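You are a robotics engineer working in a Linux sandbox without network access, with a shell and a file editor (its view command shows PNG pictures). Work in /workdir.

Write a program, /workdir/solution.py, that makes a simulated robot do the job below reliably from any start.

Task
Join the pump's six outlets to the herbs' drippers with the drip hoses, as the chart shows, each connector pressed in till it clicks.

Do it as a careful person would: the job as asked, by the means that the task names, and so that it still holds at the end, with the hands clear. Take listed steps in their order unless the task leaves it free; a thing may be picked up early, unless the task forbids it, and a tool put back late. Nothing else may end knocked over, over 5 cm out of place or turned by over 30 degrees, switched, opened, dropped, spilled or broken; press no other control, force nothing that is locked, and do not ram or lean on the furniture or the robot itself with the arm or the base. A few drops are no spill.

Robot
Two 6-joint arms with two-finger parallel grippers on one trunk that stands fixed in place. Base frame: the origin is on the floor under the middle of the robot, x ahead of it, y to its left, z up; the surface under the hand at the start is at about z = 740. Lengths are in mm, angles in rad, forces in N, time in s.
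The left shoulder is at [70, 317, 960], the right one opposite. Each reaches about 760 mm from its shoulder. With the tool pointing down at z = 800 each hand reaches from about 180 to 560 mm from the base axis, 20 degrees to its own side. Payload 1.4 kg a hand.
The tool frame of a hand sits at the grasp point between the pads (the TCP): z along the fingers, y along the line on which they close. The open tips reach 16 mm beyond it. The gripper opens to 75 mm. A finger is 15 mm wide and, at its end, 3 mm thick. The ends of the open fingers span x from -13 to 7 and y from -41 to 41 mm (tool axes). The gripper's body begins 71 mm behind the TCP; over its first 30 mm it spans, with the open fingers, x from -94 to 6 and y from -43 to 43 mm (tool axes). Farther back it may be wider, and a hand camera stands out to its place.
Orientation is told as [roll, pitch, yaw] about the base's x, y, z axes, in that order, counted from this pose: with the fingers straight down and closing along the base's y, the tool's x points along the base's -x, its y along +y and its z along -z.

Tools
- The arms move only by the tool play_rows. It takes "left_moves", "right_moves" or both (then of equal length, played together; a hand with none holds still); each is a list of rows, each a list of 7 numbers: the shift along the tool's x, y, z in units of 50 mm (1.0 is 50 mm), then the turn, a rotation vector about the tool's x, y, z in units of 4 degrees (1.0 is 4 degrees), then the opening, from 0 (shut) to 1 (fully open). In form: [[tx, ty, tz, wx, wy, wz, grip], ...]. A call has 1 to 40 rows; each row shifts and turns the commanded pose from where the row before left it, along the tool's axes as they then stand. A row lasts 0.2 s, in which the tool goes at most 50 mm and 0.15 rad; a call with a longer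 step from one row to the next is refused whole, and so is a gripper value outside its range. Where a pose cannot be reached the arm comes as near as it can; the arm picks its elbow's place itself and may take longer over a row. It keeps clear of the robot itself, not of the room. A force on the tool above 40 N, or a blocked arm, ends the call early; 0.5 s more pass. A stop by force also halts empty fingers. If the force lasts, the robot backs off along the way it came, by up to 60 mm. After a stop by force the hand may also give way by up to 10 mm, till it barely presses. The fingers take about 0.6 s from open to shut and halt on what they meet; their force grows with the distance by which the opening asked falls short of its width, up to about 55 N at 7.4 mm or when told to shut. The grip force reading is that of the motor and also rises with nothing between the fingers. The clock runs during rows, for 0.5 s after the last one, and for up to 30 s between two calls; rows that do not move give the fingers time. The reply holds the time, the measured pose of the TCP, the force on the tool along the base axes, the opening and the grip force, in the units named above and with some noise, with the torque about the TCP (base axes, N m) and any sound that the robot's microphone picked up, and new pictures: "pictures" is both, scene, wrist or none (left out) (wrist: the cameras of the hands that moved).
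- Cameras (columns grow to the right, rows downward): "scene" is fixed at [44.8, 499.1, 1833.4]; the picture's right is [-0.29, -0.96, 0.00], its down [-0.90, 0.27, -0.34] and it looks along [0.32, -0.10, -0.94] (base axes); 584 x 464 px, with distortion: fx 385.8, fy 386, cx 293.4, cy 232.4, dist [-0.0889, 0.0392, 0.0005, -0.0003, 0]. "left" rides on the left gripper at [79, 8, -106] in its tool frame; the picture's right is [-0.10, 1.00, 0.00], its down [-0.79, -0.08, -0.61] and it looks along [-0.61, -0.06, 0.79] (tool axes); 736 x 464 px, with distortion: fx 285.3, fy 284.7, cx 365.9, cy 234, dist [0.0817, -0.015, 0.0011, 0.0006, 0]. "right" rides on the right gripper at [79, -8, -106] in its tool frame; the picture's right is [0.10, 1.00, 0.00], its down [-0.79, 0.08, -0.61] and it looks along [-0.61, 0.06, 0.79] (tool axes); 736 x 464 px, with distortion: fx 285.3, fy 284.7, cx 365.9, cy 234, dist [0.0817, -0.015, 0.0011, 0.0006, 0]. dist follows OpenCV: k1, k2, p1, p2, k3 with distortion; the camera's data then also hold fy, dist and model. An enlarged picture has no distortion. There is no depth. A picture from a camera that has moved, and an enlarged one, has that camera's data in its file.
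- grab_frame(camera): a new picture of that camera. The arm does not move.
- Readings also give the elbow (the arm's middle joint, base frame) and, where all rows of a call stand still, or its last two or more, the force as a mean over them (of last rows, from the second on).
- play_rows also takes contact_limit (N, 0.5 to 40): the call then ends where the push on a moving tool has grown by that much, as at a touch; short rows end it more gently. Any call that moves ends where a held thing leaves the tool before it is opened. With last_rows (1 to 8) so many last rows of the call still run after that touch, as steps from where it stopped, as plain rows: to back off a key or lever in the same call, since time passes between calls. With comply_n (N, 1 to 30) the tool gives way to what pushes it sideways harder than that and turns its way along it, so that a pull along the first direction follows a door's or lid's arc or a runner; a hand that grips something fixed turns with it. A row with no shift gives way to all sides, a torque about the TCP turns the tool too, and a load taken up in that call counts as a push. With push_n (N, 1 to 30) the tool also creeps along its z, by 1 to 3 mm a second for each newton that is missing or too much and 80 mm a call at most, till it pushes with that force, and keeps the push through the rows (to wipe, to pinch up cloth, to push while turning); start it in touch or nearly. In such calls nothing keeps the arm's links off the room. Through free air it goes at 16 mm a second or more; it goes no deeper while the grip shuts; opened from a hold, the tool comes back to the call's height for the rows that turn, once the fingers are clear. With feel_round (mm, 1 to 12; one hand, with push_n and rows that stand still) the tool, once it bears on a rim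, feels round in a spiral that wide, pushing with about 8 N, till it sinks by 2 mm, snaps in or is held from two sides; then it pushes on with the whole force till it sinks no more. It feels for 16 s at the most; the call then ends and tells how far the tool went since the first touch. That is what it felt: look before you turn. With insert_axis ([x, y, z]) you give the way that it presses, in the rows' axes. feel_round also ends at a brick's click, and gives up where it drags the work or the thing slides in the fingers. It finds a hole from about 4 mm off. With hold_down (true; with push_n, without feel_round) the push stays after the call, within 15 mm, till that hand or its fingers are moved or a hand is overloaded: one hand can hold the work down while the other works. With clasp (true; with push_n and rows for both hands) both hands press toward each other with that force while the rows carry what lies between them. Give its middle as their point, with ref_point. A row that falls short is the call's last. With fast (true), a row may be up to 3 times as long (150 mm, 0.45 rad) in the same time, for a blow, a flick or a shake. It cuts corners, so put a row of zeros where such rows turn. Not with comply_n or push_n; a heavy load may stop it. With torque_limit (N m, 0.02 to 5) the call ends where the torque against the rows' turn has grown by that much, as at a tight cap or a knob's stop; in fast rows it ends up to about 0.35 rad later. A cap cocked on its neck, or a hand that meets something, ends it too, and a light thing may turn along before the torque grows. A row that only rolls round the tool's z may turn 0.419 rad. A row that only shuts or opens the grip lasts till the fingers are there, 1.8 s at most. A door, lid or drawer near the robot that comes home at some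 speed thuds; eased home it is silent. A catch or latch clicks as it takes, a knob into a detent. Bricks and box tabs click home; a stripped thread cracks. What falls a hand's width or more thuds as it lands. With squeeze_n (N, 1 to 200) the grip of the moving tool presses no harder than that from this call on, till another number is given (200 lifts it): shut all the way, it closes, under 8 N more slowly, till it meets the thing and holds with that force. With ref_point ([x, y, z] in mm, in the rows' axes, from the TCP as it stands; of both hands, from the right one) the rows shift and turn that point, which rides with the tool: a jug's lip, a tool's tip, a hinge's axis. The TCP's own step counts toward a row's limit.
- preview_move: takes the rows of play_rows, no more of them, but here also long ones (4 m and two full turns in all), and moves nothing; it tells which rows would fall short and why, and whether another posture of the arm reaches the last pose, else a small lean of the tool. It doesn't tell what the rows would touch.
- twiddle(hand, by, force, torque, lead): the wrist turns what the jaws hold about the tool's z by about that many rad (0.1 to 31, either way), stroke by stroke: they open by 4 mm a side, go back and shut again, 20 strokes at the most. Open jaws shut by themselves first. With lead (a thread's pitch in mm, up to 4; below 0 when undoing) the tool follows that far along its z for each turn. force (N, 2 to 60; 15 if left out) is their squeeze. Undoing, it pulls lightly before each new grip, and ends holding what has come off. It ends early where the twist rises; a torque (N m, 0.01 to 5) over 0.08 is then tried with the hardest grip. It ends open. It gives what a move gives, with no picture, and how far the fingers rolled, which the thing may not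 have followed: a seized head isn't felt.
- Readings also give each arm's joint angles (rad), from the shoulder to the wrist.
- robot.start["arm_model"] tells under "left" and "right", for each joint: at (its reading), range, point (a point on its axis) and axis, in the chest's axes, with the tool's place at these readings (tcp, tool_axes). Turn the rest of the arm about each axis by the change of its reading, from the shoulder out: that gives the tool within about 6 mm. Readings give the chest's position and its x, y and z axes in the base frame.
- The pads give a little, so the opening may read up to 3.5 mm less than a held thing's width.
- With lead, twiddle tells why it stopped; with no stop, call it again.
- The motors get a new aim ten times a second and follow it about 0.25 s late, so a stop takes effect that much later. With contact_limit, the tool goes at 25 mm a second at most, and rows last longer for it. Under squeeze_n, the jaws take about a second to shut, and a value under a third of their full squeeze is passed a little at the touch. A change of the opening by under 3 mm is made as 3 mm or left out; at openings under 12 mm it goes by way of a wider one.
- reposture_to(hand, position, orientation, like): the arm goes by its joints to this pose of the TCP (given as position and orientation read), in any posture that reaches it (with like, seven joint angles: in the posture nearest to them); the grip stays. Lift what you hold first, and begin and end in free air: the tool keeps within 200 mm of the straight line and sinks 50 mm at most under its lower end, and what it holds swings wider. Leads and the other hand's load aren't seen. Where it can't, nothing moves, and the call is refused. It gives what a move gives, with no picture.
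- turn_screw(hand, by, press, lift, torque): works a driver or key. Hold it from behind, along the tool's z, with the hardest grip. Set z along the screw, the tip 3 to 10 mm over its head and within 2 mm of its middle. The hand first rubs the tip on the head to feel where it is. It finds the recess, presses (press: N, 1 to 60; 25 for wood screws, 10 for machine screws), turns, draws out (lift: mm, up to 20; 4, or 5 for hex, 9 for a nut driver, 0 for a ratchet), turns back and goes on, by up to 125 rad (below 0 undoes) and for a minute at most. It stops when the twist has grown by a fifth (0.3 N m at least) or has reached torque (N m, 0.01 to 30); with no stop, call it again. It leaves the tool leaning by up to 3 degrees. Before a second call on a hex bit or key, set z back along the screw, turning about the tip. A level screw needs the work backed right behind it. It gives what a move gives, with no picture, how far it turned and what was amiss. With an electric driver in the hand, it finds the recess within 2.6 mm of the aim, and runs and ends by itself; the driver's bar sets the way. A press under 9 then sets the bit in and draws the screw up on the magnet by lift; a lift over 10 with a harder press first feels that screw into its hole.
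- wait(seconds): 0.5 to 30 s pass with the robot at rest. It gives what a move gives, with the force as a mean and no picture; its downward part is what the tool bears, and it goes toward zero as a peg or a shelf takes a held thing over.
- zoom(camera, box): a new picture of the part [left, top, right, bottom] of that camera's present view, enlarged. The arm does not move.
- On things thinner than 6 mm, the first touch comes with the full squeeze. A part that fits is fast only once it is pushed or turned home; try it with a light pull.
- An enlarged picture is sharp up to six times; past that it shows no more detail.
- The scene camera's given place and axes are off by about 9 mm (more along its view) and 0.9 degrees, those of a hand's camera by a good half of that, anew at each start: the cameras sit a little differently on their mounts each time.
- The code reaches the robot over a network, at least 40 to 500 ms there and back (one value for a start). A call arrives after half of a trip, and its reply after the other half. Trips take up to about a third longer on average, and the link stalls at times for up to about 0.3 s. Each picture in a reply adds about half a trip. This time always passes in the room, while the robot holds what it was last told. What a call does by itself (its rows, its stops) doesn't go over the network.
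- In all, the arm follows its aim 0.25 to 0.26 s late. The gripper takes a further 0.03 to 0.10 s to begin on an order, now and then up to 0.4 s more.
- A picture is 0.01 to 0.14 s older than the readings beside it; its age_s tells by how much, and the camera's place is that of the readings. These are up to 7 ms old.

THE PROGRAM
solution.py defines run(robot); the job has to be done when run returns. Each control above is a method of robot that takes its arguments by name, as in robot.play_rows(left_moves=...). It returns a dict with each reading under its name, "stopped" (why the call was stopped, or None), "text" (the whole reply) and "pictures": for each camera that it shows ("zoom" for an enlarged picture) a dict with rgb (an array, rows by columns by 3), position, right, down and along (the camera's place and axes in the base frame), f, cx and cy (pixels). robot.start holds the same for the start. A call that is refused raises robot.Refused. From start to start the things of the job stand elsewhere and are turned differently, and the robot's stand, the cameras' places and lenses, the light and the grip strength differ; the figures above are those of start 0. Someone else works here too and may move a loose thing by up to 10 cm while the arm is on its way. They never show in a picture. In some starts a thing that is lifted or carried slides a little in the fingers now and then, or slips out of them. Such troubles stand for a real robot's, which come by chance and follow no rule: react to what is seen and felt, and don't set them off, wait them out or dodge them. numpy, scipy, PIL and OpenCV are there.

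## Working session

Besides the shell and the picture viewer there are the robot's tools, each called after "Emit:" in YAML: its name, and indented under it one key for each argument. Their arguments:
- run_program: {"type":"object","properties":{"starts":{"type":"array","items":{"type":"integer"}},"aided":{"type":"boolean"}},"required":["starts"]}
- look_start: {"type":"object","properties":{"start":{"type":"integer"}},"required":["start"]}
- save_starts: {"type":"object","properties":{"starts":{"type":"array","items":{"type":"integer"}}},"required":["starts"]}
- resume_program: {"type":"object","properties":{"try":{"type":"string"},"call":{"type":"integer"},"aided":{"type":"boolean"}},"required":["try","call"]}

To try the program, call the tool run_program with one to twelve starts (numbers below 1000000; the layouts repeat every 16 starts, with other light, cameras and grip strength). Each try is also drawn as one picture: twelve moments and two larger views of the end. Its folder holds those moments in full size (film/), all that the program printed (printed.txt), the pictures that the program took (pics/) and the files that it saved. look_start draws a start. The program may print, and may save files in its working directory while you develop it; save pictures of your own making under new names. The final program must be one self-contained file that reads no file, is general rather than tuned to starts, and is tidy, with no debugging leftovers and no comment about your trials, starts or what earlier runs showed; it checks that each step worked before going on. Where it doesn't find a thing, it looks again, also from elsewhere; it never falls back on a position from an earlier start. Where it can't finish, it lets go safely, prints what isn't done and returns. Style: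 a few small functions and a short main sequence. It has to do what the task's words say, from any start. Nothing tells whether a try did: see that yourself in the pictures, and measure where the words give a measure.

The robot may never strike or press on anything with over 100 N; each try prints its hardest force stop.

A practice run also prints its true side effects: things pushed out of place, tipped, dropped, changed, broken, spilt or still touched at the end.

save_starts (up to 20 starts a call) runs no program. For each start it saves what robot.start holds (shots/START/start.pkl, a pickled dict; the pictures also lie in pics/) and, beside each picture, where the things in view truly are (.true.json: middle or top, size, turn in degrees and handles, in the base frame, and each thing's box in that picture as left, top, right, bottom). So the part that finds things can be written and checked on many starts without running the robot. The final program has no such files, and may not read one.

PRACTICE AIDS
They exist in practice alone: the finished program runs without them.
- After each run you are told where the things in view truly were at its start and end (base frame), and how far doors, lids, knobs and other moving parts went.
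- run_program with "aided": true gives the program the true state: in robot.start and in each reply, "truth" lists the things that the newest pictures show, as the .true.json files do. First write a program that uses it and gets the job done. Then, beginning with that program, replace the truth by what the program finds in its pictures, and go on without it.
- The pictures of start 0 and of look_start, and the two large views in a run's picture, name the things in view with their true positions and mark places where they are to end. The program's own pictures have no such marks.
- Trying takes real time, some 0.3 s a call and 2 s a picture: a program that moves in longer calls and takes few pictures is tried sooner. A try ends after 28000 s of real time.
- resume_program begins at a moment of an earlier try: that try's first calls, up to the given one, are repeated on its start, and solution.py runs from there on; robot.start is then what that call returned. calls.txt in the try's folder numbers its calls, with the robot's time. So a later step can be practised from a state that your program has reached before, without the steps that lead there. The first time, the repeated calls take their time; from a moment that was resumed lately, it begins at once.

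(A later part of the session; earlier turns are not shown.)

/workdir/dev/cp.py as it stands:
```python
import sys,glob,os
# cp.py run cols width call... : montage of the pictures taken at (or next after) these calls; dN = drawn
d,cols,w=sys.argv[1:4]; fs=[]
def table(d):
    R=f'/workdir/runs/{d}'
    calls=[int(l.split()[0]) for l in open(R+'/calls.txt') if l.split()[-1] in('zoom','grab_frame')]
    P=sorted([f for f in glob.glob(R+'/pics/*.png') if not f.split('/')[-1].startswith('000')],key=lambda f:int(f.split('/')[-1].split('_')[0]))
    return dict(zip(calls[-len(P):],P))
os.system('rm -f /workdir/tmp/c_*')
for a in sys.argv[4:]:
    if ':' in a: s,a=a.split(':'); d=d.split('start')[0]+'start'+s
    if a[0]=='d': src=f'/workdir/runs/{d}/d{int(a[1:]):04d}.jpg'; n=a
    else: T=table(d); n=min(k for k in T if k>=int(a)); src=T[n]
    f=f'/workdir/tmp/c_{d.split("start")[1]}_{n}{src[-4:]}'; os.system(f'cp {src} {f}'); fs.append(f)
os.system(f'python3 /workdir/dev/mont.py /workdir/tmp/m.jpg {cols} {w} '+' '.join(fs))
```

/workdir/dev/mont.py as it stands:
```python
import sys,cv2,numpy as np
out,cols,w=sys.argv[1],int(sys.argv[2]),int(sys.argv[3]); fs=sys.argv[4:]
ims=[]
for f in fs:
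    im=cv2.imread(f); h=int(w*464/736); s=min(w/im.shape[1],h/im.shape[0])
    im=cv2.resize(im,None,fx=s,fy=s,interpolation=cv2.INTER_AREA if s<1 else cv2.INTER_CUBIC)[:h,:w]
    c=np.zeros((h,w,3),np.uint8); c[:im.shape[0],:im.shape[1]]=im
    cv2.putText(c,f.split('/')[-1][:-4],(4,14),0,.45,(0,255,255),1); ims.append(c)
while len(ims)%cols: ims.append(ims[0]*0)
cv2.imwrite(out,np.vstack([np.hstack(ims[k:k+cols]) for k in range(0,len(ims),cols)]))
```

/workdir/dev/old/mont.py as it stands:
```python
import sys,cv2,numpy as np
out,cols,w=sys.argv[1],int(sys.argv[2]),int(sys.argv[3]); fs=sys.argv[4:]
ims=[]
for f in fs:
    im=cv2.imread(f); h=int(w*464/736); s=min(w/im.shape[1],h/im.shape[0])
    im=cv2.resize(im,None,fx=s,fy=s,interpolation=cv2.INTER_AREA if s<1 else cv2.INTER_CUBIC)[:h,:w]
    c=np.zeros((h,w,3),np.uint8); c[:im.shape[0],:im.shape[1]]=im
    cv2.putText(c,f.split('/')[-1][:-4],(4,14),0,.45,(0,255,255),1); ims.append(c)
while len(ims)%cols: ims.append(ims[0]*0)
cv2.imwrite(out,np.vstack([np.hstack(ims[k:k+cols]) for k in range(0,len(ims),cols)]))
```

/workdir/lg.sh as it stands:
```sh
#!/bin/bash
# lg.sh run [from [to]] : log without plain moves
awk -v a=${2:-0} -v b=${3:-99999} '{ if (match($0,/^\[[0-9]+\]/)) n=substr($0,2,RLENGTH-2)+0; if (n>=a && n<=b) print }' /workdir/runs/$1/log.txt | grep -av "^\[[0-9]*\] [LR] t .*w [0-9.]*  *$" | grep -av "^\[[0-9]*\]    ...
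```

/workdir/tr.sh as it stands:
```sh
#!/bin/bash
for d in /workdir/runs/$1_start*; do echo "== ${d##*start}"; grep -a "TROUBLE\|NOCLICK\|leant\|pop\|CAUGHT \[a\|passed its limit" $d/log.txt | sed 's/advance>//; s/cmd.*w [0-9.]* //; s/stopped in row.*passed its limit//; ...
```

Emit:
run_program:
  starts: [290,291,306,307,322,323,338,339,354,355,370,371]

```text
start 290: the program ran to its end; ended at 1567 s after 1040 calls; force stops 0; side effects: none; picture: runs/052_start290/film.png
truly, at the start (base frame, mm): drip hose middle [377.0, -65.0, 742.0]; hose connector middle [282.0, -78.0, 747.0], turned 83.0 degrees; hose connector middle [285.0, -38.0, 747.0], turned -92.0 degrees; drip hose middle [299.0, 645.0, 742.0]; hose connector middle [316.0, 739.0, 747.0], turned -25.0 degrees; hose connector middle [354.0, 724.0, 747.0], turned 160.0 degrees; drip hose middle [430.0, 663.0, 742.0]; hose connector middle [410.0, 756.0, 747.0], turned -2.0 degrees; hose connector middle [450.0, 756.0, 747.0], turned -178.0 degrees; drip hose middle [506.0, 684.0, 742.0]; hose connector middle [483.0, 777.0, 747.0], turned 0.0 degrees; hose connector middle [523.0, 778.0, 747.0], turned -176.0 degrees; drip hose middle [470.0, 62.0, 744.0]; hose connector middle [377.0, 46.0, 747.0], turned -70.0 degrees; hose connector middle [376.0, 85.0, 747.0], turned 94.0 degrees; drip hose middle [454.0, -164.0, 742.0]
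truly, at the end (base frame, mm): drip hose middle [374.0, 428.0, 839.0]; hose connector middle [298.0, 384.0, 807.0], turned 142.0 degrees; hose connector middle [369.0, 489.0, 833.0], turned -14.0 degrees; drip hose middle [324.0, 207.0, 861.0]; hose connector middle [369.0, 159.0, 833.0], turned -15.0 degrees; hose connector middle [297.0, 304.0, 808.0], turned 73.0 degrees; drip hose middle [374.0, 195.0, 845.0]; hose connector middle [298.0, 224.0, 807.0], turned 74.0 degrees; hose connector middle [369.0, 225.0, 833.0], turned -24.0 degrees; drip hose middle [350.0, 278.0, 857.0]; hose connector middle [297.0, 344.0, 807.0], turned 74.0 degrees; hose connector middle [369.0, 291.0, 834.0], turned -20.0 degrees; drip hose middle [368.0, 294.0, 838.0]; hose connector middle [369.0, 357.0, 833.0], turned 143.0 degrees; hose connector middle [297.0, 264.0, 807.0], turned -101.0 degrees; drip hose middle [362.0, 384.0, 857.0]

start 291: the program ran to its end; ended at 5024 s after 3050 calls; force stops 0; side effects: none; picture: runs/052_start291/film.png
truly, at the start (base frame, mm): drip hose middle [426.0, -112.0, 742.0]; hose connector middle [342.0, -157.0, 747.0], turned 104.0 degrees; hose connector middle [331.0, -118.0, 747.0], turned -72.0 degrees; drip hose middle [427.0, 619.0, 744.0]; hose connector middle [386.0, 705.0, 747.0], turned 11.0 degrees; hose connector middle [424.0, 715.0, 747.0], turned 15.0 degrees; drip hose middle [482.0, 613.0, 742.0]; hose connector middle [460.0, 706.0, 747.0], turned -2.0 degrees; hose connector middle [500.0, 706.0, 747.0], turned -177.0 degrees; drip hose middle [556.0, 624.0, 742.0]; hose connector middle [534.0, 716.0, 747.0], turned -1.0 degrees; hose connector middle [574.0, 717.0, 747.0], turned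 -176.0 degrees; drip hose middle [547.0, 64.0, 745.0]; hose connector middle [475.0, 3.0, 747.0], turned -60.0 degrees; hose connector middle [454.0, 37.0, 747.0], turned 123.0 degrees; drip hose middle [590.0, -178.0, 742.0]
truly, at the end (base frame, mm): drip hose middle [431.0, 392.0, 854.0]; hose connector middle [417.0, 453.0, 833.0], turned -20.0 degrees; hose connector middle [352.0, 344.0, 808.0], turned -5.0 degrees; drip hose middle [427.0, 619.0, 744.0]; hose connector middle [386.0, 705.0, 747.0], turned 11.0 degrees; hose connector middle [424.0, 715.0, 747.0], turned 15.0 degrees; drip hose middle [482.0, 613.0, 742.0]; hose connector middle [460.0, 706.0, 747.0], turned -2.0 degrees; hose connector middle [500.0, 706.0, 747.0], turned -177.0 degrees; drip hose middle [556.0, 624.0, 742.0]; hose connector middle [534.0, 716.0, 747.0], turned -1.0 degrees; hose connector middle [574.0, 717.0, 747.0], turned -176.0 degrees; drip hose middle [468.0, -91.0, 753.0]; hose connector middle [470.0, -69.0, 757.0], turned -59.0 degrees; hose connector middle [485.0, -112.0, 748.0], turned 96.0 degrees; drip hose middle [434.0, 264.0, 840.0]
A step has failed: a hose takes too many steps.
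A step has failed: a hose takes too many steps.
Outlet 1 is not joined to its dripper.
Outlet 3 is not joined to its dripper.
Outlet 4 is not joined to its dripper.
Outlet 6 is not joined to its dripper.

start 306: the program ran to its end; ended at 1459 s after 1083 calls; force stops 0; side effects: none; picture: runs/052_start306/film.png
truly, at the start (base frame, mm): drip hose middle [377.0, -65.0, 742.0]; hose connector middle [282.0, -78.0, 747.0], turned 83.0 degrees; hose connector middle [285.0, -38.0, 747.0], turned -92.0 degrees; drip hose middle [299.0, 645.0, 742.0]; hose connector middle [316.0, 739.0, 747.0], turned -25.0 degrees; hose connector middle [354.0, 724.0, 747.0], turned 160.0 degrees; drip hose middle [430.0, 663.0, 742.0]; hose connector middle [410.0, 756.0, 747.0], turned -2.0 degrees; hose connector middle [450.0, 756.0, 747.0], turned -178.0 degrees; drip hose middle [506.0, 684.0, 742.0]; drip hose middle [470.0, 62.0, 744.0]; hose connector middle [377.0, 46.0, 747.0], turned -70.0 degrees; hose connector middle [376.0, 85.0, 747.0], turned 94.0 degrees; drip hose middle [454.0, -164.0, 742.0]; hose connector middle [360.0, -149.0, 747.0], turned 67.0 degrees; hose connector middle [374.0, -112.0, 747.0], turned -109.0 degrees
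truly, at the end (base frame, mm): drip hose middle [371.0, 426.0, 837.0]; hose connector middle [298.0, 384.0, 807.0], turned 157.0 degrees; hose connector middle [369.0, 489.0, 833.0], turned -41.0 degrees; drip hose middle [317.0, 221.0, 879.0]; hose connector middle [297.0, 304.0, 807.0], turned 50.0 degrees; hose connector middle [369.0, 159.0, 833.0], turned -29.0 degrees; drip hose middle [377.0, 199.0, 843.0]; hose connector middle [369.0, 225.0, 834.0], turned -16.0 degrees; hose connector middle [298.0, 224.0, 807.0], turned -57.0 degrees; drip hose middle [349.0, 274.0, 862.0]; hose connector middle [297.0, 344.0, 807.0], turned 40.0 degrees; hose connector middle [369.0, 291.0, 833.0], turned -24.0 degrees; drip hose middle [317.0, 318.0, 834.0]; hose connector middle [369.0, 357.0, 833.0], turned -34.0 degrees; hose connector middle [297.0, 264.0, 807.0], turned -97.0 degrees; drip hose middle [358.0, 382.0, 866.0]

start 307: the program ran to its end; ended at 1980 s after 1342 calls; force stops 1, the hardest at 43 N; side effects: none; picture: runs/052_start307/film.png
truly, at the start (base frame, mm): drip hose middle [426.0, -112.0, 742.0]; hose connector middle [342.0, -157.0, 747.0], turned 104.0 degrees; hose connector middle [331.0, -118.0, 747.0], turned -72.0 degrees; drip hose middle [427.0, 619.0, 744.0]; hose connector middle [386.0, 705.0, 747.0], turned 11.0 degrees; hose connector middle [424.0, 715.0, 747.0], turned 15.0 degrees; drip hose middle [482.0, 613.0, 742.0]; hose connector middle [460.0, 706.0, 747.0], turned -2.0 degrees; hose connector middle [500.0, 706.0, 747.0], turned -177.0 degrees; drip hose middle [556.0, 624.0, 742.0]; hose connector middle [534.0, 716.0, 747.0], turned -1.0 degrees; hose connector middle [574.0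, 717.0, 747.0], turned -176.0 degrees; drip hose middle [547.0, 64.0, 745.0]; hose connector middle [475.0, 3.0, 747.0], turned -60.0 degrees; hose connector middle [454.0, 37.0, 747.0], turned 123.0 degrees; drip hose middle [590.0, -178.0, 742.0]
truly, at the end (base frame, mm): drip hose middle [431.0, 391.0, 851.0]; hose connector middle [417.0, 453.0, 833.0], turned -28.0 degrees; hose connector middle [352.0, 344.0, 807.0], turned -9.0 degrees; drip hose middle [446.0, 173.0, 848.0]; hose connector middle [434.0, 190.0, 833.0], turned -28.0 degrees; hose connector middle [362.0, 184.0, 807.0], turned -64.0 degrees; drip hose middle [393.0, 258.0, 856.0]; hose connector middle [430.0, 256.0, 833.0], turned -20.0 degrees; hose connector middle [354.0, 305.0, 807.0], turned -101.0 degrees; drip hose middle [397.0, 199.0, 888.0]; hose connector middle [438.0, 124.0, 834.0], turned -19.0 degrees; hose connector middle [356.0, 265.0, 807.0], turned -117.0 degrees; drip hose middle [396.0, 382.0, 857.0]; hose connector middle [422.0, 388.0, 833.0], turned -28.0 degrees; hose connector middle [349.0, 384.0, 807.0], turned -97.0 degrees; drip hose middle [437.0, 258.0, 858.0]

start 322: the program ran to its end; ended at 1796 s after 1100 calls; force stops 0; side effects: none; picture: runs/052_start322/film.png
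truly, at the start (base frame, mm): drip hose middle [377.0, -65.0, 742.0]; hose connector middle [282.0, -78.0, 747.0], turned 83.0 degrees; hose connector middle [285.0, -38.0, 747.0], turned -92.0 degrees; drip hose middle [299.0, 645.0, 742.0]; hose connector middle [316.0, 739.0, 747.0], turned -25.0 degrees; hose connector middle [354.0, 724.0, 747.0], turned 160.0 degrees; drip hose middle [430.0, 663.0, 742.0]; hose connector middle [410.0, 756.0, 747.0], turned -2.0 degrees; hose connector middle [450.0, 756.0, 747.0], turned -178.0 degrees; drip hose middle [506.0, 684.0, 742.0]; hose connector middle [483.0, 777.0, 747.0], turned 0.0 degrees; hose connector middle [523.0, 778.0, 747.0], turned -176.0 degrees; drip hose middle [470.0, 62.0, 744.0]; hose connector middle [377.0, 46.0, 747.0], turned -70.0 degrees; hose connector middle [376.0, 85.0, 747.0], turned 94.0 degrees; drip hose middle [454.0, -164.0, 742.0]
truly, at the end (base frame, mm): drip hose middle [370.0, 425.0, 835.0]; hose connector middle [297.0, 384.0, 807.0], turned 164.0 degrees; hose connector middle [369.0, 489.0, 834.0], turned -39.0 degrees; drip hose middle [315.0, 214.0, 874.0]; hose connector middle [297.0, 304.0, 807.0], turned 53.0 degrees; hose connector middle [369.0, 159.0, 833.0], turned -26.0 degrees; drip hose middle [374.0, 195.0, 844.0]; hose connector middle [298.0, 224.0, 807.0], turned 74.0 degrees; hose connector middle [369.0, 225.0, 833.0], turned -25.0 degrees; drip hose middle [350.0, 274.0, 862.0]; hose connector middle [297.0, 344.0, 807.0], turned 36.0 degrees; hose connector middle [369.0, 291.0, 833.0], turned -30.0 degrees; drip hose middle [368.0, 398.0, 838.0]; hose connector middle [369.0, 423.0, 833.0], turned 170.0 degrees; hose connector middle [298.0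, 424.0, 807.0], turned -152.0 degrees; drip hose middle [371.0, 290.0, 830.0]

start 323: the program ran to its end; ended at 1659 s after 1097 calls; force stops 1, the hardest at 41 N; side effects: none; picture: runs/052_start323/film.png
truly, at the start (base frame, mm): drip hose middle [426.0, -112.0, 742.0]; hose connector middle [342.0, -157.0, 747.0], turned 104.0 degrees; hose connector middle [331.0, -118.0, 747.0], turned -72.0 degrees; drip hose middle [427.0, 619.0, 744.0]; hose connector middle [386.0, 705.0, 747.0], turned 11.0 degrees; hose connector middle [424.0, 715.0, 747.0], turned 15.0 degrees; drip hose middle [482.0, 613.0, 742.0]; hose connector middle [460.0, 706.0, 747.0], turned -2.0 degrees; hose connector middle [500.0, 706.0, 747.0], turned -177.0 degrees; drip hose middle [556.0, 624.0, 742.0]; hose connector middle [534.0, 716.0, 747.0], turned -1.0 degrees; hose connector middle [574.0, 717.0, 747.0], turned -176.0 degrees; drip hose middle [547.0, 64.0, 745.0]; hose connector middle [475.0, 3.0, 747.0], turned -60.0 degrees; hose connector middle [454.0, 37.0, 747.0], turned 123.0 degrees; drip hose middle [590.0, -178.0, 742.0]
truly, at the end (base frame, mm): drip hose middle [431.0, 392.0, 848.0]; hose connector middle [417.0, 453.0, 833.0], turned -18.0 degrees; hose connector middle [352.0, 344.0, 807.0], turned -7.0 degrees; drip hose middle [444.0, 165.0, 852.0]; hose connector middle [434.0, 190.0, 833.0], turned -26.0 degrees; hose connector middle [362.0, 184.0, 807.0], turned -71.0 degrees; drip hose middle [392.0, 261.0, 862.0]; hose connector middle [430.0, 256.0, 834.0], turned -20.0 degrees; hose connector middle [354.0, 305.0, 807.0], turned -95.0 degrees; drip hose middle [397.0, 197.0, 889.0]; hose connector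 middle [438.0, 124.0, 833.0], turned -19.0 degrees; hose connector middle [356.0, 264.0, 807.0], turned -104.0 degrees; drip hose middle [413.0, 349.0, 857.0]; hose connector middle [421.0, 388.0, 833.0], turned -12.0 degrees; hose connector middle [350.0, 384.0, 807.0], turned -9.0 degrees; drip hose middle [438.0, 258.0, 857.0]

start 338: the program ran to its end; ended at 1603 s after 1122 calls; force stops 0; side effects: none; picture: runs/052_start338/film.png
truly, at the start (base frame, mm): drip hose middle [377.0, -65.0, 742.0]; hose connector middle [282.0, -78.0, 747.0], turned 83.0 degrees; hose connector middle [285.0, -38.0, 747.0], turned -92.0 degrees; drip hose middle [299.0, 645.0, 742.0]; hose connector middle [316.0, 739.0, 747.0], turned -25.0 degrees; hose connector middle [354.0, 724.0, 747.0], turned 160.0 degrees; drip hose middle [430.0, 663.0, 742.0]; hose connector middle [410.0, 756.0, 747.0], turned -2.0 degrees; hose connector middle [450.0, 756.0, 747.0], turned -178.0 degrees; drip hose middle [506.0, 684.0, 742.0]; hose connector middle [483.0, 777.0, 747.0], turned 0.0 degrees; hose connector middle [523.0, 778.0, 747.0], turned -176.0 degrees; drip hose middle [470.0, 62.0, 744.0]; hose connector middle [377.0, 46.0, 747.0], turned -70.0 degrees; hose connector middle [376.0, 85.0, 747.0], turned 94.0 degrees; drip hose middle [454.0, -164.0, 742.0]
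truly, at the end (base frame, mm): drip hose middle [371.0, 423.0, 835.0]; hose connector middle [298.0, 384.0, 807.0], turned 163.0 degrees; hose connector middle [369.0, 489.0, 833.0], turned -38.0 degrees; drip hose middle [319.0, 208.0, 872.0]; hose connector middle [297.0, 303.0, 807.0], turned 48.0 degrees; hose connector middle [369.0, 159.0, 833.0], turned -23.0 degrees; drip hose middle [372.0, 194.0, 844.0]; hose connector middle [298.0, 224.0, 807.0], turned 96.0 degrees; hose connector middle [369.0, 225.0, 833.0], turned -27.0 degrees; drip hose middle [349.0, 273.0, 863.0]; hose connector middle [298.0, 344.0, 807.0], turned 24.0 degrees; hose connector middle [369.0, 291.0, 833.0], turned -27.0 degrees; drip hose middle [371.0, 409.0, 838.0]; hose connector middle [369.0, 423.0, 833.0], turned 172.0 degrees; hose connector middle [297.0, 424.0, 807.0], turned -148.0 degrees; drip hose middle [371.0, 291.0, 829.0]

start 339: the program ran to its end; ended at 1732 s after 1159 calls; force stops 0; side effects: none; picture: runs/052_start339/film.png
truly, at the start (base frame, mm): drip hose middle [426.0, -112.0, 742.0]; hose connector middle [342.0, -157.0, 747.0], turned 104.0 degrees; hose connector middle [331.0, -118.0, 747.0], turned -72.0 degrees; drip hose middle [427.0, 619.0, 744.0]; hose connector middle [386.0, 705.0, 747.0], turned 11.0 degrees; hose connector middle [424.0, 715.0, 747.0], turned 15.0 degrees; drip hose middle [482.0, 613.0, 742.0]; hose connector middle [460.0, 706.0, 747.0], turned -2.0 degrees; hose connector middle [500.0, 706.0, 747.0], turned -177.0 degrees; drip hose middle [556.0, 624.0, 742.0]; hose connector middle [534.0, 716.0, 747.0], turned -1.0 degrees; hose connector middle [574.0, 717.0, 747.0], turned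 -176.0 degrees; drip hose middle [547.0, 64.0, 745.0]; hose connector middle [475.0, 3.0, 747.0], turned -60.0 degrees; hose connector middle [454.0, 37.0, 747.0], turned 123.0 degrees; drip hose middle [590.0, -178.0, 742.0]
truly, at the end (base frame, mm): drip hose middle [430.0, 392.0, 854.0]; hose connector middle [417.0, 453.0, 833.0], turned -20.0 degrees; hose connector middle [352.0, 344.0, 807.0], turned -3.0 degrees; drip hose middle [438.0, 162.0, 844.0]; hose connector middle [362.0, 184.0, 807.0], turned 106.0 degrees; hose connector middle [434.0, 190.0, 833.0], turned -27.0 degrees; drip hose middle [399.0, 251.0, 867.0]; hose connector middle [430.0, 256.0, 833.0], turned -15.0 degrees; hose connector middle [355.0, 305.0, 807.0], turned -93.0 degrees; drip hose middle [398.0, 199.0, 889.0]; hose connector middle [438.0, 124.0, 834.0], turned -15.0 degrees; hose connector middle [356.0, 264.0, 808.0], turned -102.0 degrees; drip hose middle [382.0, 398.0, 852.0]; hose connector middle [421.0, 387.0, 833.0], turned -8.0 degrees; hose connector middle [350.0, 384.0, 807.0], turned -137.0 degrees; drip hose middle [432.0, 255.0, 830.0]

start 354: the program ran to its end; ended at 4775 s after 2662 calls; force stops 1, the hardest at 40 N; side effects: none; picture: runs/052_start354/film.png
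truly, at the start (base frame, mm): drip hose middle [377.0, -65.0, 742.0]; hose connector middle [282.0, -78.0, 747.0], turned 83.0 degrees; hose connector middle [285.0, -38.0, 747.0], turned -92.0 degrees; drip hose middle [299.0, 645.0, 742.0]; hose connector middle [316.0, 739.0, 747.0], turned -25.0 degrees; hose connector middle [354.0, 724.0, 747.0], turned 160.0 degrees; drip hose middle [430.0, 663.0, 742.0]; hose connector middle [410.0, 756.0, 747.0], turned -2.0 degrees; hose connector middle [450.0, 756.0, 747.0], turned -178.0 degrees; drip hose middle [506.0, 684.0, 742.0]; hose connector middle [483.0, 777.0, 747.0], turned 0.0 degrees; hose connector middle [523.0, 778.0, 747.0], turned -176.0 degrees; drip hose middle [470.0, 62.0, 744.0]; hose connector middle [377.0, 46.0, 747.0], turned -70.0 degrees; hose connector middle [376.0, 85.0, 747.0], turned 94.0 degrees; drip hose middle [454.0, -164.0, 742.0]
truly, at the end (base frame, mm): drip hose middle [370.0, 426.0, 837.0]; hose connector middle [297.0, 384.0, 807.0], turned 177.0 degrees; hose connector middle [369.0, 489.0, 833.0], turned -32.0 degrees; drip hose middle [299.0, 645.0, 742.0]; hose connector middle [316.0, 739.0, 747.0], turned -25.0 degrees; hose connector middle [354.0, 724.0, 747.0], turned 160.0 degrees; drip hose middle [430.0, 663.0, 742.0]; hose connector middle [410.0, 756.0, 747.0], turned -2.0 degrees; hose connector middle [450.0, 756.0, 747.0], turned -178.0 degrees; drip hose middle [506.0, 684.0, 742.0]; hose connector middle [483.0, 777.0, 747.0], turned 0.0 degrees; hose connector middle [523.0, 778.0, 747.0], turned -176.0 degrees; drip hose middle [401.0, -33.0, 754.0]; hose connector middle [419.0, -25.0, 747.0], turned 3.0 degrees; hose connector middle [410.0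, -70.0, 747.0], turned -109.0 degrees; drip hose middle [374.0, 294.0, 853.0]
A step has failed: a hose takes too many steps.
A step has failed: a hose takes too many steps.
Outlet 1 is not joined to its dripper.
Outlet 3 is not joined to its dripper.
Outlet 4 is not joined to its dripper.
Outlet 6 is not joined to its dripper.

start 355: the program ran to its end; ended at 4143 s after 2571 calls; force stops 0; side effects: none; picture: runs/052_start355/film.png
truly, at the start (base frame, mm): drip hose middle [426.0, -112.0, 742.0]; hose connector middle [342.0, -157.0, 747.0], turned 104.0 degrees; hose connector middle [331.0, -118.0, 747.0], turned -72.0 degrees; drip hose middle [427.0, 619.0, 744.0]; hose connector middle [386.0, 705.0, 747.0], turned 11.0 degrees; hose connector middle [424.0, 715.0, 747.0], turned 15.0 degrees; drip hose middle [482.0, 613.0, 742.0]; hose connector middle [460.0, 706.0, 747.0], turned -2.0 degrees; hose connector middle [500.0, 706.0, 747.0], turned -177.0 degrees; drip hose middle [556.0, 624.0, 742.0]; hose connector middle [534.0, 716.0, 747.0], turned -1.0 degrees; hose connector middle [574.0, 717.0, 747.0], turned -176.0 degrees; drip hose middle [547.0, 64.0, 745.0]; hose connector middle [475.0, 3.0, 747.0], turned -60.0 degrees; hose connector middle [454.0, 37.0, 747.0], turned 123.0 degrees; drip hose middle [590.0, -178.0, 742.0]
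truly, at the end (base frame, mm): drip hose middle [428.0, 404.0, 843.0]; hose connector middle [418.0, 453.0, 833.0], turned -14.0 degrees; hose connector middle [353.0, 344.0, 807.0], turned -5.0 degrees; drip hose middle [427.0, 619.0, 744.0]; hose connector middle [386.0, 705.0, 747.0], turned 11.0 degrees; hose connector middle [424.0, 715.0, 747.0], turned 15.0 degrees; drip hose middle [482.0, 613.0, 742.0]; hose connector middle [460.0, 706.0, 747.0], turned -2.0 degrees; hose connector middle [500.0, 706.0, 747.0], turned -177.0 degrees; drip hose middle [556.0, 624.0, 742.0]; hose connector middle [534.0, 716.0, 747.0], turned -1.0 degrees; hose connector middle [574.0, 717.0, 747.0], turned -176.0 degrees; drip hose middle [343.0, -174.0, 747.0]; hose connector middle [306.0, -155.0, 747.0], turned -87.0 degrees; hose connector middle [369.0, -153.0, 749.0], turned 116.0 degrees; drip hose middle [437.0, 256.0, 855.0]
A step has failed: a hose takes too many steps.
A step has failed: a hose takes too many steps.
Outlet 1 is not joined to its dripper.
Outlet 3 is not joined to its dripper.
Outlet 4 is not joined to its dripper.
Outlet 6 is not joined to its dripper.

start 370: the program ran to its end; ended at 1778 s after 1052 calls; force stops 0; side effects: none; picture: runs/052_start370/film.png
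truly, at the start (base frame, mm): drip hose middle [377.0, -65.0, 742.0]; hose connector middle [282.0, -78.0, 747.0], turned 83.0 degrees; hose connector middle [285.0, -38.0, 747.0], turned -92.0 degrees; drip hose middle [299.0, 645.0, 742.0]; hose connector middle [316.0, 739.0, 747.0], turned -25.0 degrees; hose connector middle [354.0, 724.0, 747.0], turned 160.0 degrees; drip hose middle [430.0, 663.0, 742.0]; hose connector middle [410.0, 756.0, 747.0], turned -2.0 degrees; hose connector middle [450.0, 756.0, 747.0], turned -178.0 degrees; drip hose middle [506.0, 684.0, 742.0]; hose connector middle [483.0, 777.0, 747.0], turned 0.0 degrees; hose connector middle [523.0, 778.0, 747.0], turned -176.0 degrees; drip hose middle [470.0, 62.0, 744.0]; hose connector middle [377.0, 46.0, 747.0], turned -70.0 degrees; hose connector middle [376.0, 85.0, 747.0], turned 94.0 degrees; drip hose middle [454.0, -164.0, 742.0]
truly, at the end (base frame, mm): drip hose middle [373.0, 426.0, 839.0]; hose connector middle [298.0, 384.0, 807.0], turned 142.0 degrees; hose connector middle [369.0, 489.0, 833.0], turned -11.0 degrees; drip hose middle [317.0, 211.0, 876.0]; hose connector middle [297.0, 304.0, 807.0], turned 32.0 degrees; hose connector middle [369.0, 159.0, 833.0], turned -21.0 degrees; drip hose middle [374.0, 195.0, 843.0]; hose connector middle [298.0, 224.0, 807.0], turned 77.0 degrees; hose connector middle [369.0, 225.0, 833.0], turned -21.0 degrees; drip hose middle [349.0, 274.0, 862.0]; hose connector middle [298.0, 344.0, 807.0], turned 38.0 degrees; hose connector middle [369.0, 291.0, 833.0], turned -15.0 degrees; drip hose middle [372.0, 297.0, 840.0]; hose connector middle [369.0, 357.0, 833.0], turned 147.0 degrees; hose connector middle [297.0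, 263.0, 807.0], turned -38.0 degrees; drip hose middle [352.0, 380.0, 865.0]

start 371: the program ran to its end; ended at 4249 s after 2507 calls; force stops 0; side effects: none; picture: runs/052_start371/film.png
truly, at the start (base frame, mm): drip hose middle [426.0, -112.0, 742.0]; hose connector middle [342.0, -157.0, 747.0], turned 104.0 degrees; hose connector middle [331.0, -118.0, 747.0], turned -72.0 degrees; drip hose middle [427.0, 619.0, 744.0]; hose connector middle [386.0, 705.0, 747.0], turned 11.0 degrees; hose connector middle [424.0, 715.0, 747.0], turned 15.0 degrees; drip hose middle [482.0, 613.0, 742.0]; hose connector middle [460.0, 706.0, 747.0], turned -2.0 degrees; hose connector middle [500.0, 706.0, 747.0], turned -177.0 degrees; drip hose middle [556.0, 624.0, 742.0]; hose connector middle [534.0, 716.0, 747.0], turned -1.0 degrees; hose connector middle [574.0, 717.0, 747.0], turned -176.0 degrees; drip hose middle [547.0, 64.0, 745.0]; hose connector middle [475.0, 3.0, 747.0], turned -60.0 degrees; hose connector middle [454.0, 37.0, 747.0], turned 123.0 degrees; drip hose middle [590.0, -178.0, 742.0]
truly, at the end (base frame, mm): drip hose middle [429.0, 408.0, 851.0]; hose connector middle [417.0, 476.0, 833.0], turned -25.0 degrees; hose connector middle [353.0, 366.0, 807.0], turned -20.0 degrees; drip hose middle [427.0, 619.0, 744.0]; hose connector middle [386.0, 705.0, 747.0], turned 11.0 degrees; hose connector middle [424.0, 715.0, 747.0], turned 15.0 degrees; drip hose middle [482.0, 613.0, 742.0]; hose connector middle [460.0, 706.0, 747.0], turned -2.0 degrees; hose connector middle [500.0, 706.0, 747.0], turned -177.0 degrees; drip hose middle [556.0, 624.0, 742.0]; hose connector middle [534.0, 716.0,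 747.0], turned -1.0 degrees; hose connector middle [574.0, 717.0, 747.0], turned -176.0 degrees; drip hose middle [451.0, -202.0, 747.0]; hose connector middle [444.0, -168.0, 747.0], turned 141.0 degrees; hose connector middle [427.0, -219.0, 747.0], turned 89.0 degrees; drip hose middle [436.0, 279.0, 854.0]
A step has failed: a hose takes too many steps.
A step has failed: a hose takes too many steps.
Outlet 1 is not joined to its dripper.
Outlet 3 is not joined to its dripper.
Outlet 4 is not joined to its dripper.
Outlet 6 is not joined to its dripper.
```

```bash
cd /workdir; for s in 290 306 322 338 354 370 291 307 323 339 355 371; do echo -n "$s loose: "; grep -ac "loose " runs/052_start$s/log.txt | tr '\n' ' '; grep -a "CAUGHT\|JOINED" runs/052_start$s/log.txt | cut -c1-18 | head -9 | tr '\n' ' '; echo; done; ./tr.sh 052 | cut -c1-110 | grep -av "second end does not" | head -70
```

```text
290 loose: 6 [42] CAUGHT [(arra [129] CAUGHT [] [  [305] JOINED 1 6 [438] JOINED 4 8 [563] JOINED 0 7 [715] JOINED 5 10 [876] JOINED 2 9 [1038] JOINED 3 11 
306 loose: 6 [42] CAUGHT [(arra [130] CAUGHT [] [  [316] JOINED 1 6 [444] JOINED 4 8 [568] JOINED 0 7 [733] JOINED 5 10 [911] JOINED 2 9 [1081] JOINED 3 11 
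322 loose: 6 [42] CAUGHT [(arra [129] CAUGHT [] [  [315] JOINED 1 6 [435] JOINED 4 8 [609] JOINED 0 7 [772] JOINED 5 10 [937] JOINED 2 9 [1098] JOINED 3 11 
338 loose: 7 [42] CAUGHT [(arra [132] CAUGHT [] [  [316] JOINED 1 6 [476] JOINED 4 8 [628] JOINED 0 7 [788] JOINED 5 10 [949] JOINED 2 9 [1120] JOINED 3 11 
354 loose: 5 [44] CAUGHT [(arra [130] CAUGHT [] [  [454] JOINED 1 6 [609] JOINED 4 8 [1650] JOINED 1 6 [1651] JOINED 4 8 
370 loose: 6 [46] CAUGHT [(arra [133] CAUGHT [] [  [313] JOINED 1 6 [433] JOINED 4 8 [553] JOINED 0 7 [722] JOINED 5 10 [885] JOINED 2 9 [1050] JOINED 3 11 
291 loose: 47 [42] CAUGHT [(arra [214] CAUGHT [] [  [342] JOINED 1 6 [506] JOINED 4 8 [1651] JOINED 1 6 [1652] JOINED 4 8 
307 loose: 45 [42] CAUGHT [(arra [209] CAUGHT [] [  [346] JOINED 1 6 [483] JOINED 4 8 [790] JOINED 0 7 [990] JOINED 5 10 [1167] JOINED 2 9 [1340] JOINED 3 11 
323 loose: 40 [42] CAUGHT [(arra [199] CAUGHT [] [  [325] JOINED 1 6 [440] JOINED 4 8 [616] JOINED 0 7 [782] JOINED 5 10 [939] JOINED 2 9 [1095] JOINED 3 11 
339 loose: 40 [42] CAUGHT [(arra [199] CAUGHT [] [  [319] JOINED 1 6 [458] JOINED 4 8 [655] JOINED 0 7 [833] JOINED 5 10 [1005] JOINED 2 9 [1157] JOINED 3 11 
355 loose: 41 [42] CAUGHT [(arra [201] CAUGHT [] [  [331] JOINED 1 6 [454] JOINED 4 8 [1499] JOINED 1 6 [1500] JOINED 4 8 
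371 loose: 39 [42] CAUGHT [(arra [198] CAUGHT [] [  [342] JOINED 1 6 [467] JOINED 4 8 [1400] JOINED 1 6 [1401] JOINED 4 8 
== 290
[352] TROUBLE a connector is not where it was take_second_end>pick_pin>reach_down>track
[1011] TROUBLE the right hand fell short hand_over>route>play
== 291
== 306
[386] TROUBLE the left hand fell short plug_first_end>lift_both_ends>line>route>play
== 307
[542] TROUBLE a connector is not where it was take_second_end>pick_pin>track
[547] R t 834.9 22 (right hand): the force on the tool passed its limit at 43 N (the readings are from after t
[547] TROUBLE  at 43 N  recover>park>route>play
[587] TROUBLE a connector slipped from the right hand plug_first_end>together>play
[604] TROUBLE a connector is not where it was take_second_end>pick_pin>reach_down>track
[644] TROUBLE the left hand fell short plug_first_end>lift_both_ends>together>play
2 [647] TROUBLE the left hand fell short plug_first_end>lift_both_ends>line>route>play
== 322
[1070] TROUBLE the right hand fell short hand_over>route>play
== 323
[497] TROUBLE a connector is not where it was take_second_end>pick_pin>track
[534] L t 848.5 3 (left hand): the force on the tool passed its limit at 41 N (the readings are from after the
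[534] TROUBLE  at 41 N  plug_first_end>plug_in>find_hole>hover>line>route>play
== 338
[1080] TROUBLE the right hand fell short hand_over>route>play
== 339
[520] TROUBLE the right hand fell short take_second_end>pick_pin>settle>play
2 [527] TROUBLE the right hand fell short recover>park>route>play
[543] TROUBLE the left hand fell short recover>lay_down>route>play
[584] TROUBLE the left hand fell short plug_first_end>lift_both_ends>line>route>play
== 354
[238] TROUBLE there is no room to drag the hose take_second_end>drag_on
[272] TROUBLE there is no room to drag the hose take_second_end>drag_on
[501] L t 817.0 7  ['the left forearm leant on something, up to 6 N']
[678] TROUBLE the right hand fell short take_second_end>pick_pin>rise>line>route>play
[757] TROUBLE a connector is not where it was fetch>take_first_end>pick_pin>reach_down>track
[806] R t 1345.5 2 (right hand): the force on the tool passed its limit at 40 N (the readings are from after t
2 [806] TROUBLE the right hand missed the waist of a connector fetch>lift_any>pick_waist>clasp
6 [908] TROUBLE there is no room to drag the hose take_second_end>drag_on
[1162] L t 1985.4 7 (left hand): the arm was blocked (forearm on something outside); the commanded pose is now
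[1162] TROUBLE stopped in row 7 (left hand): the arm was blocked (forearm on something outside); the commanded
[1178] TROUBLE there is no room to drag the hose take_second_end>drag_on
33 [1289] TROUBLE there is no room to drag the hose take_second_end>drag_on
== 355
[514] TROUBLE the right hand fell short take_second_end>pick_pin>settle>play
3 [568] TROUBLE a socket is not to be seen plug_first_end>plug_in>find_hole>hover
[725] TROUBLE there is no room to drag the hose take_second_end>drag_on
[761] TROUBLE there is no room to drag the hose take_second_end>drag_on
5 [877] TROUBLE there is no room to drag the hose take_second_end>drag_on
2 [1118] TROUBLE a connector is not where it was fetch>lift_any>pick_waist>reach_down>track
16 [1188] TROUBLE there is no room to drag the hose take_second_end>drag_on
3 [2189] TROUBLE there is no room to drag the hose take_second_end>drag_on
3 [2303] TROUBLE a connector is not where it was fetch>lift_any>pick_waist>reach_down>track
3 [2410] TROUBLE there is no room to drag the hose take_second_end>drag_on
== 370
[1022] TROUBLE the right hand fell short hand_over>route>play
== 371
[524] TROUBLE a connector is not where it was take_second_end>pick_pin>track
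[569] TROUBLE a socket is not to be seen plug_first_end>plug_in>find_hole>hover
[601] NOCLICK 7
[603] TROUBLE a connector is not where it was plug_first_end>plug_in>track
24 [674] TROUBLE a socket is not to be seen plug_first_end>plug_in>find_hole>hover
3 [1264] TROUBLE a socket is not to be seen plug_first_end>plug_in>find_hole>hover
9 [1476] TROUBLE there is no room to drag the hose take_second_end>drag_on
[1888] TROUBLE the right hand missed the waist of a connector fetch>lift_any>pick_waist>clasp
[1970] TROUBLE the right hand missed the pin of a connector fetch>take_first_end>pick_pin>clasp
9 [2082] TROUBLE there is no room to drag the hose take_second_end>drag_on
```

```bash
cd /workdir; for s in 291 354 355 371; do grep -a "lying" runs/052_start$s/log.txt | cut -d']' -f1 | tr -d '[' | uniq | awk -v s=$s '{a[NR]=$1} END{for(i=1;i<=NR;i++) printf "%s ",a[i]; print ""}' | cut -c1-150; done; python3 dev/cp.py 052_start291 4 400 214 509 700 1200 354:130 354:612 354:850 354:1300 355:201 355:457 355:700 355:1200 371:198 371:470 371:700 371:1500
```

```text
217 345 509 618 647 748 777 806 906 934 1031 1060 1161 1190 1224 1258 1292 1392 1419 1448 1477 1506 1535 1564 1593 1622 1655 1685 1714 1743 1772 1801 
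133 162 190 296 324 457 612 723 752 767 796 816 835 862 962 990 1089 1117 1216 1247 1343 1372 1399 1500 1527 1623 1654 1755 1782 1879 1907 2006 2034 2
204 334 457 676 782 810 919 948 1055 1084 1110 1128 1144 1242 1269 1375 1402 1503 1602 1631 1660 1689 1718 1746 1775 1805 1834 1862 1961 1988 2015 211
201 345 470 1364 1404 1432 1532 1561 1666 1694 1720 1824 1851 1879 1898 1927 1956 1980 2009 2036 2138 2167 2194 2222 2326 2355 2384 2481 
```

View /workdir/tmp/m.jpg

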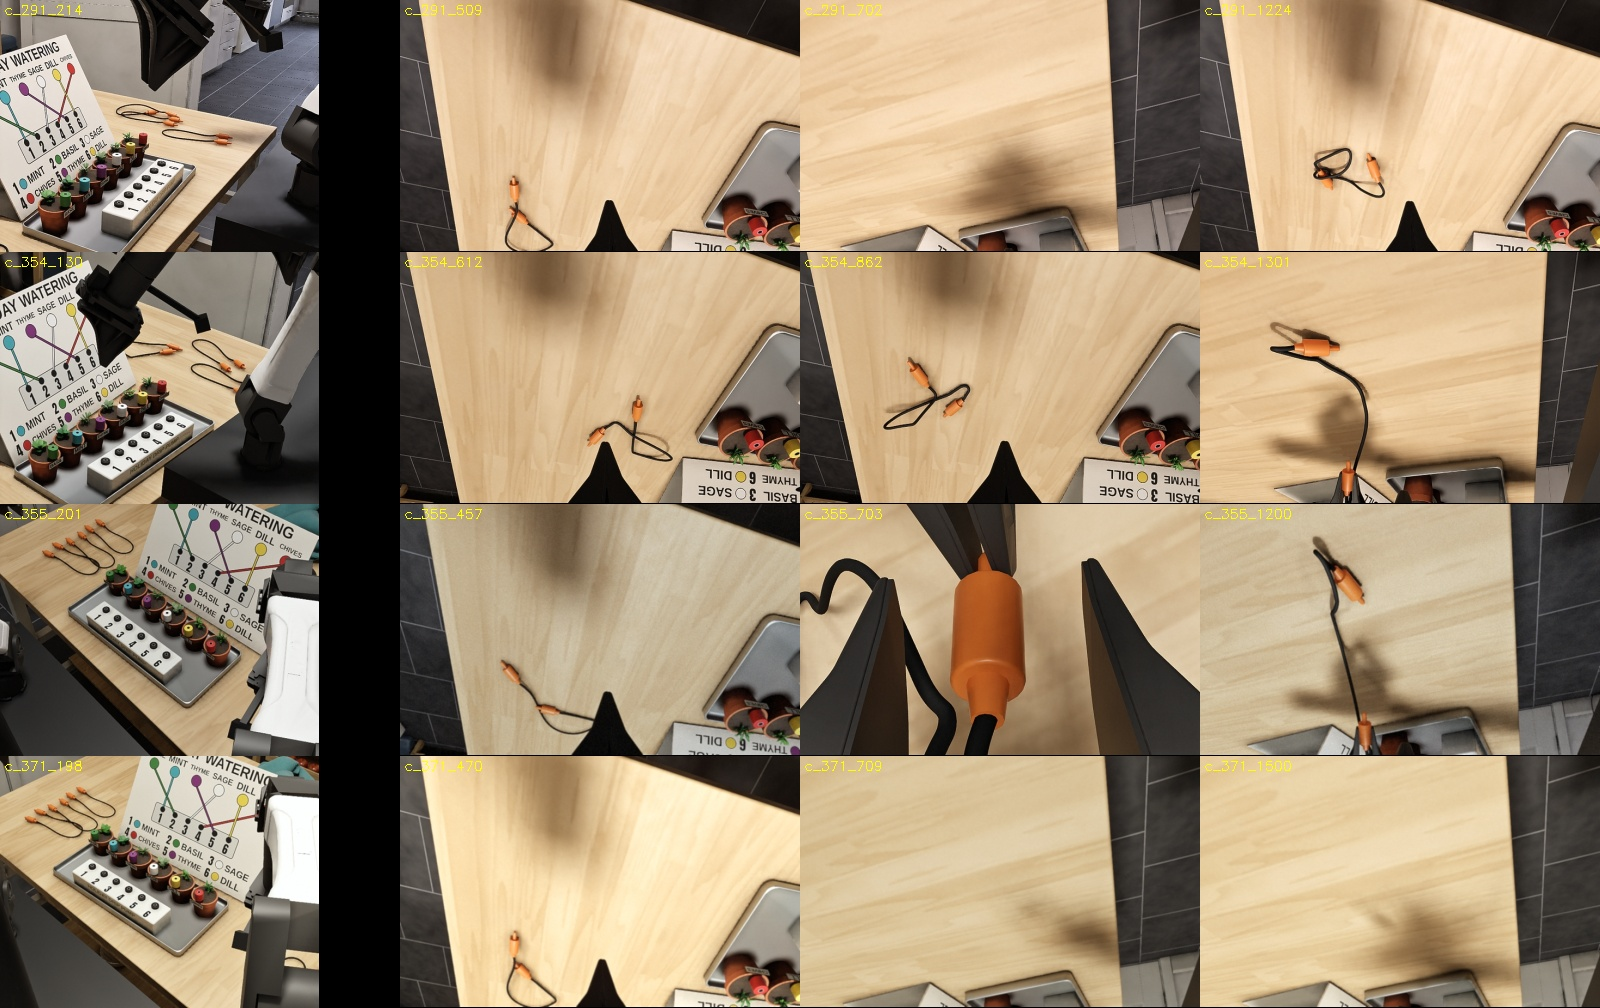

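```bash
cd /workdir; W=150 ./lg.sh 052_start354 125 460 | grep -av "poke\|held\|socket\|corner\|loose\|wiggled\|snap\|option\| fit " | head -60; python3 dev/cp.py 052_start354 4 400 133 162 190 226 230 236 246 250 268 296 324 457
```

```text
[130] CAUGHT [] [ 189.3 -236. 0. ]
[133] lying (([ 360.33, -149.04, 751.56]), ([-0.93, 0.36, -0.03])) 0.0
[133] lying (([282.59, -81.92, 745.38]), ([-1. , 0.09, -0.01])) 0.0
[133] lying (([284.53, -42.17, 746.8 ]), ([-1. , 0.07, -0.01])) 0.0
[133] lying (([ 374.21, -111.86, 752.42]), ([-0.93, 0.36, -0.02])) 0.012390186
[133] lying (([ 520.52, -114.41, 759.61]), ([-0.93, -0.37, -0.05])) 0.0
[133] lying (([529.28, -90.22, 753.15]), ([-0.58, -0.82, 0.02])) 0.09906266
[141] clasp waist (([13.28, -0.43, 10.06]), ([ 0.99, 0. , -0.14]))
[162] lying (([282.71, -82.41, 745.39]), ([-1. , 0.09, -0.01])) 0.0
[162] lying (([284.89, -42.59, 746.38]), ([-1. , 0.07, -0.01])) 0.0
[162] lying (([473.74, -94.23, 761.57]), ([-1. , 0.05, -0.07])) 0.0
[162] lying (([ 522.79, -116.51, 756.98]), ([-0.92, -0.4 , -0.06])) 0.0
[162] lying (([530.44, -90.96, 752.57]), ([-0.55, -0.83, 0. ])) 0.22539847
[162] lying (([514. , -91.59, 765.15]), ([-0.62, -0.78, -0.01])) 0.19050577
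[170] clasp waist (([12.96, 0.11, 14.77]), ([ 0.98, -0.01, 0.21]))
[190] lying (([408. , -89. , 751.66]), ([-0.94, -0.33, -0.03])) 0.0
[190] lying (([472.98, -89.75, 762.21]), ([-0.99, 0.1 , -0.07])) 0.00051926455
[190] lying (([ 527.13, -116.36, 752.87]), ([-0.9 , -0.43, -0.05])) 0.0
[190] lying (([ 425.92, -131.24, 759.96]), ([-0.93, -0.36, -0.08])) 0.0006361383
[190] lying (([524.07, -72.54, 770.59]), ([0.58, 0.81, 0.01])) 0.12209228
[204] clasp pin (([-5.95, 0.23, 18.42]), ([ 0.87, -0. , -0.49]))
[221] clasp rear (([ 3.95, 0.78, 24.27]), ([ 0.31, -0. , 0.95]))
[228] landing (([ 300. , -160.91, 740. ]), 65) True
[232] seen (([268.45, -63.01, 734.45]), ([-0.92, 0.4 , -0.01])) 0.0014871988 [(132, 0), (163, 0)]
[234] seen (([265.46, -64.19, 734.73]), ([-0.96, 0.28, 0. ])) 0.0058342745 [(134, 0), (165, 0)]
[236] seen (([263.78, -66.87, 734.5 ]), ([-1. , 0.01, 0. ])) 0.0050914595 [(195, 0), (135, 0), (165, 0)]
[238] seen (([305.05, -19.69, 733.39]), ([-0.85, -0.52, 0.03])) 0.0 [(183, 0), (165, 0), (119, 0), (164, 0)]
[238] TROUBLE there is no room to drag the hose advance>take_second_end>drag_on
[246] landing (([ 330. , -160.91, 740. ]), 65) False
[250] seen (([ 319.16, -111.04, 736.63]), ([-0.96, 0.28, 0. ])) 0.011585404 [(77, 0), (95, 1)]
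[250] seen (([ 408.44, -125.18, 733.85]), ([-0.89, -0.45, -0.04])) 0.048177868 [(33, 0), (20, 1)]
[252] seen (([ 316.25, -111.71, 736.16]), ([-0.99, 0.16, -0.01])) 0.011623839 [(145, 0), (80, 0), (98, 1)]
[252] seen (([ 424.63, -108.86, 738.51]), ([0.91, 0.41, 0.02])) 0.16961597 [(44, 0), (32, 0), (39, 1)]
[254] seen (([ 316.96, -112.03, 735.34]), ([-0.97, -0.22, 0.01])) 0.0029265499 [(144, 0), (80, 1), (97, 1)]
[254] seen (([ 400.51, -125.28, 741.17]), ([-0.95, -0.27, -0.14])) 0.006708867 [(73, 0), (31, 1), (21, 1)]
[254] seen (([395.25, -85.04, 735.75]), ([-0.95, -0.3 , 0.02])) 0.19989254 [(62, 0), (10, 1), (61, 1)]
[254] TROUBLE the second end does not lie free advance>take_second_end
[262] landing (([ 300. , -160.91, 740. ]), 65) True
[266] seen (([275.3 , -59.79, 733.89]), ([-0.8 , 0.61, -0.02])) 0.0009577372 [(141, 0)]
[268] seen (([271.35, -61.55, 734.13]), ([-0.87, 0.49, -0.01])) 0.005594252 [(124, 0), (144, 0)]
[270] seen (([266.19, -64.66, 734.36]), ([-1., 0., -0.])) 0.0023147278 [(191, 0), (128, 0), (147, 0)]
[272] seen (([303.41, -22.7 , 733.56]), ([-0.86, -0.51, 0.03])) 0.0 [(184, 0), (164, 0), (106, 0), (141, 0)]
[272] TROUBLE there is no room to drag the hose advance>take_second_end>drag_on
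[296] lying (([ 389.98, -134.82, 752.68]), ([ 0.51, -0.86, -0.02])) 0.0
[296] lying (([338.89, -89.86, 747.37]), ([-1. , -0.06, 0.01])) 0.0
[296] lying (([503.35, -3.01, 754.13]), ([-0.93, 0.37, -0.03])) 0.0
[296] lying (([ 413.37, -111.25, 763.87]), ([-0.99, -0.14, -0.08])) 0.0036254392
[296] lying (([412.58, -70.2 , 751.12]), ([-0.98, -0.21, -0.02])) 0.13091585
[296] lying (([503.65, -75.1 , 752.64]), ([ 0.99, -0.15, -0. ])) 0.49293974
[304] clasp waist (([12.63, 0.73, 8.6 ]), ([ 0.98, -0. , -0.22]))
[324] lying (([475.4 , -46.46, 752.2 ]), ([ 0.95, -0.31, -0.01])) 0.16793424
[324] lying (([404.66, -32.84, 748.41]), ([-0.81, -0.58, 0.03])) 0.0
[324] lying (([409.67, -71.55, 752.26]), ([-0.98, -0.21, -0.03])) 0.0
[324] lying (([ 415.17, -114.5 , 759.65]), ([-0.98, -0.17, -0.09])) 0.0
[324] lying (([475.46, -73.13, 756.41]), ([-0.99, 0.15, -0.04])) 0.1347774
[343] clasp pin (([-1.74, -1.96, 15.46]), ([ 0.85, -0.01, -0.52]))
[358] clasp rear (([ 5.09, -0.37, 24.18]), ([ 0.31, -0. , 0.95]))
[365] landing (([ 345. , -160.91, 740. ]), 55) True
[369] seen (([ 420.64, -200.98, 738.73]), ([-0.17, -0.98, 0.1 ])) 0.009895833 []
[383] clasp pin (([-4.46, 1.42, 16.19]), ([ 0.79, 0. , -0.62]))
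```

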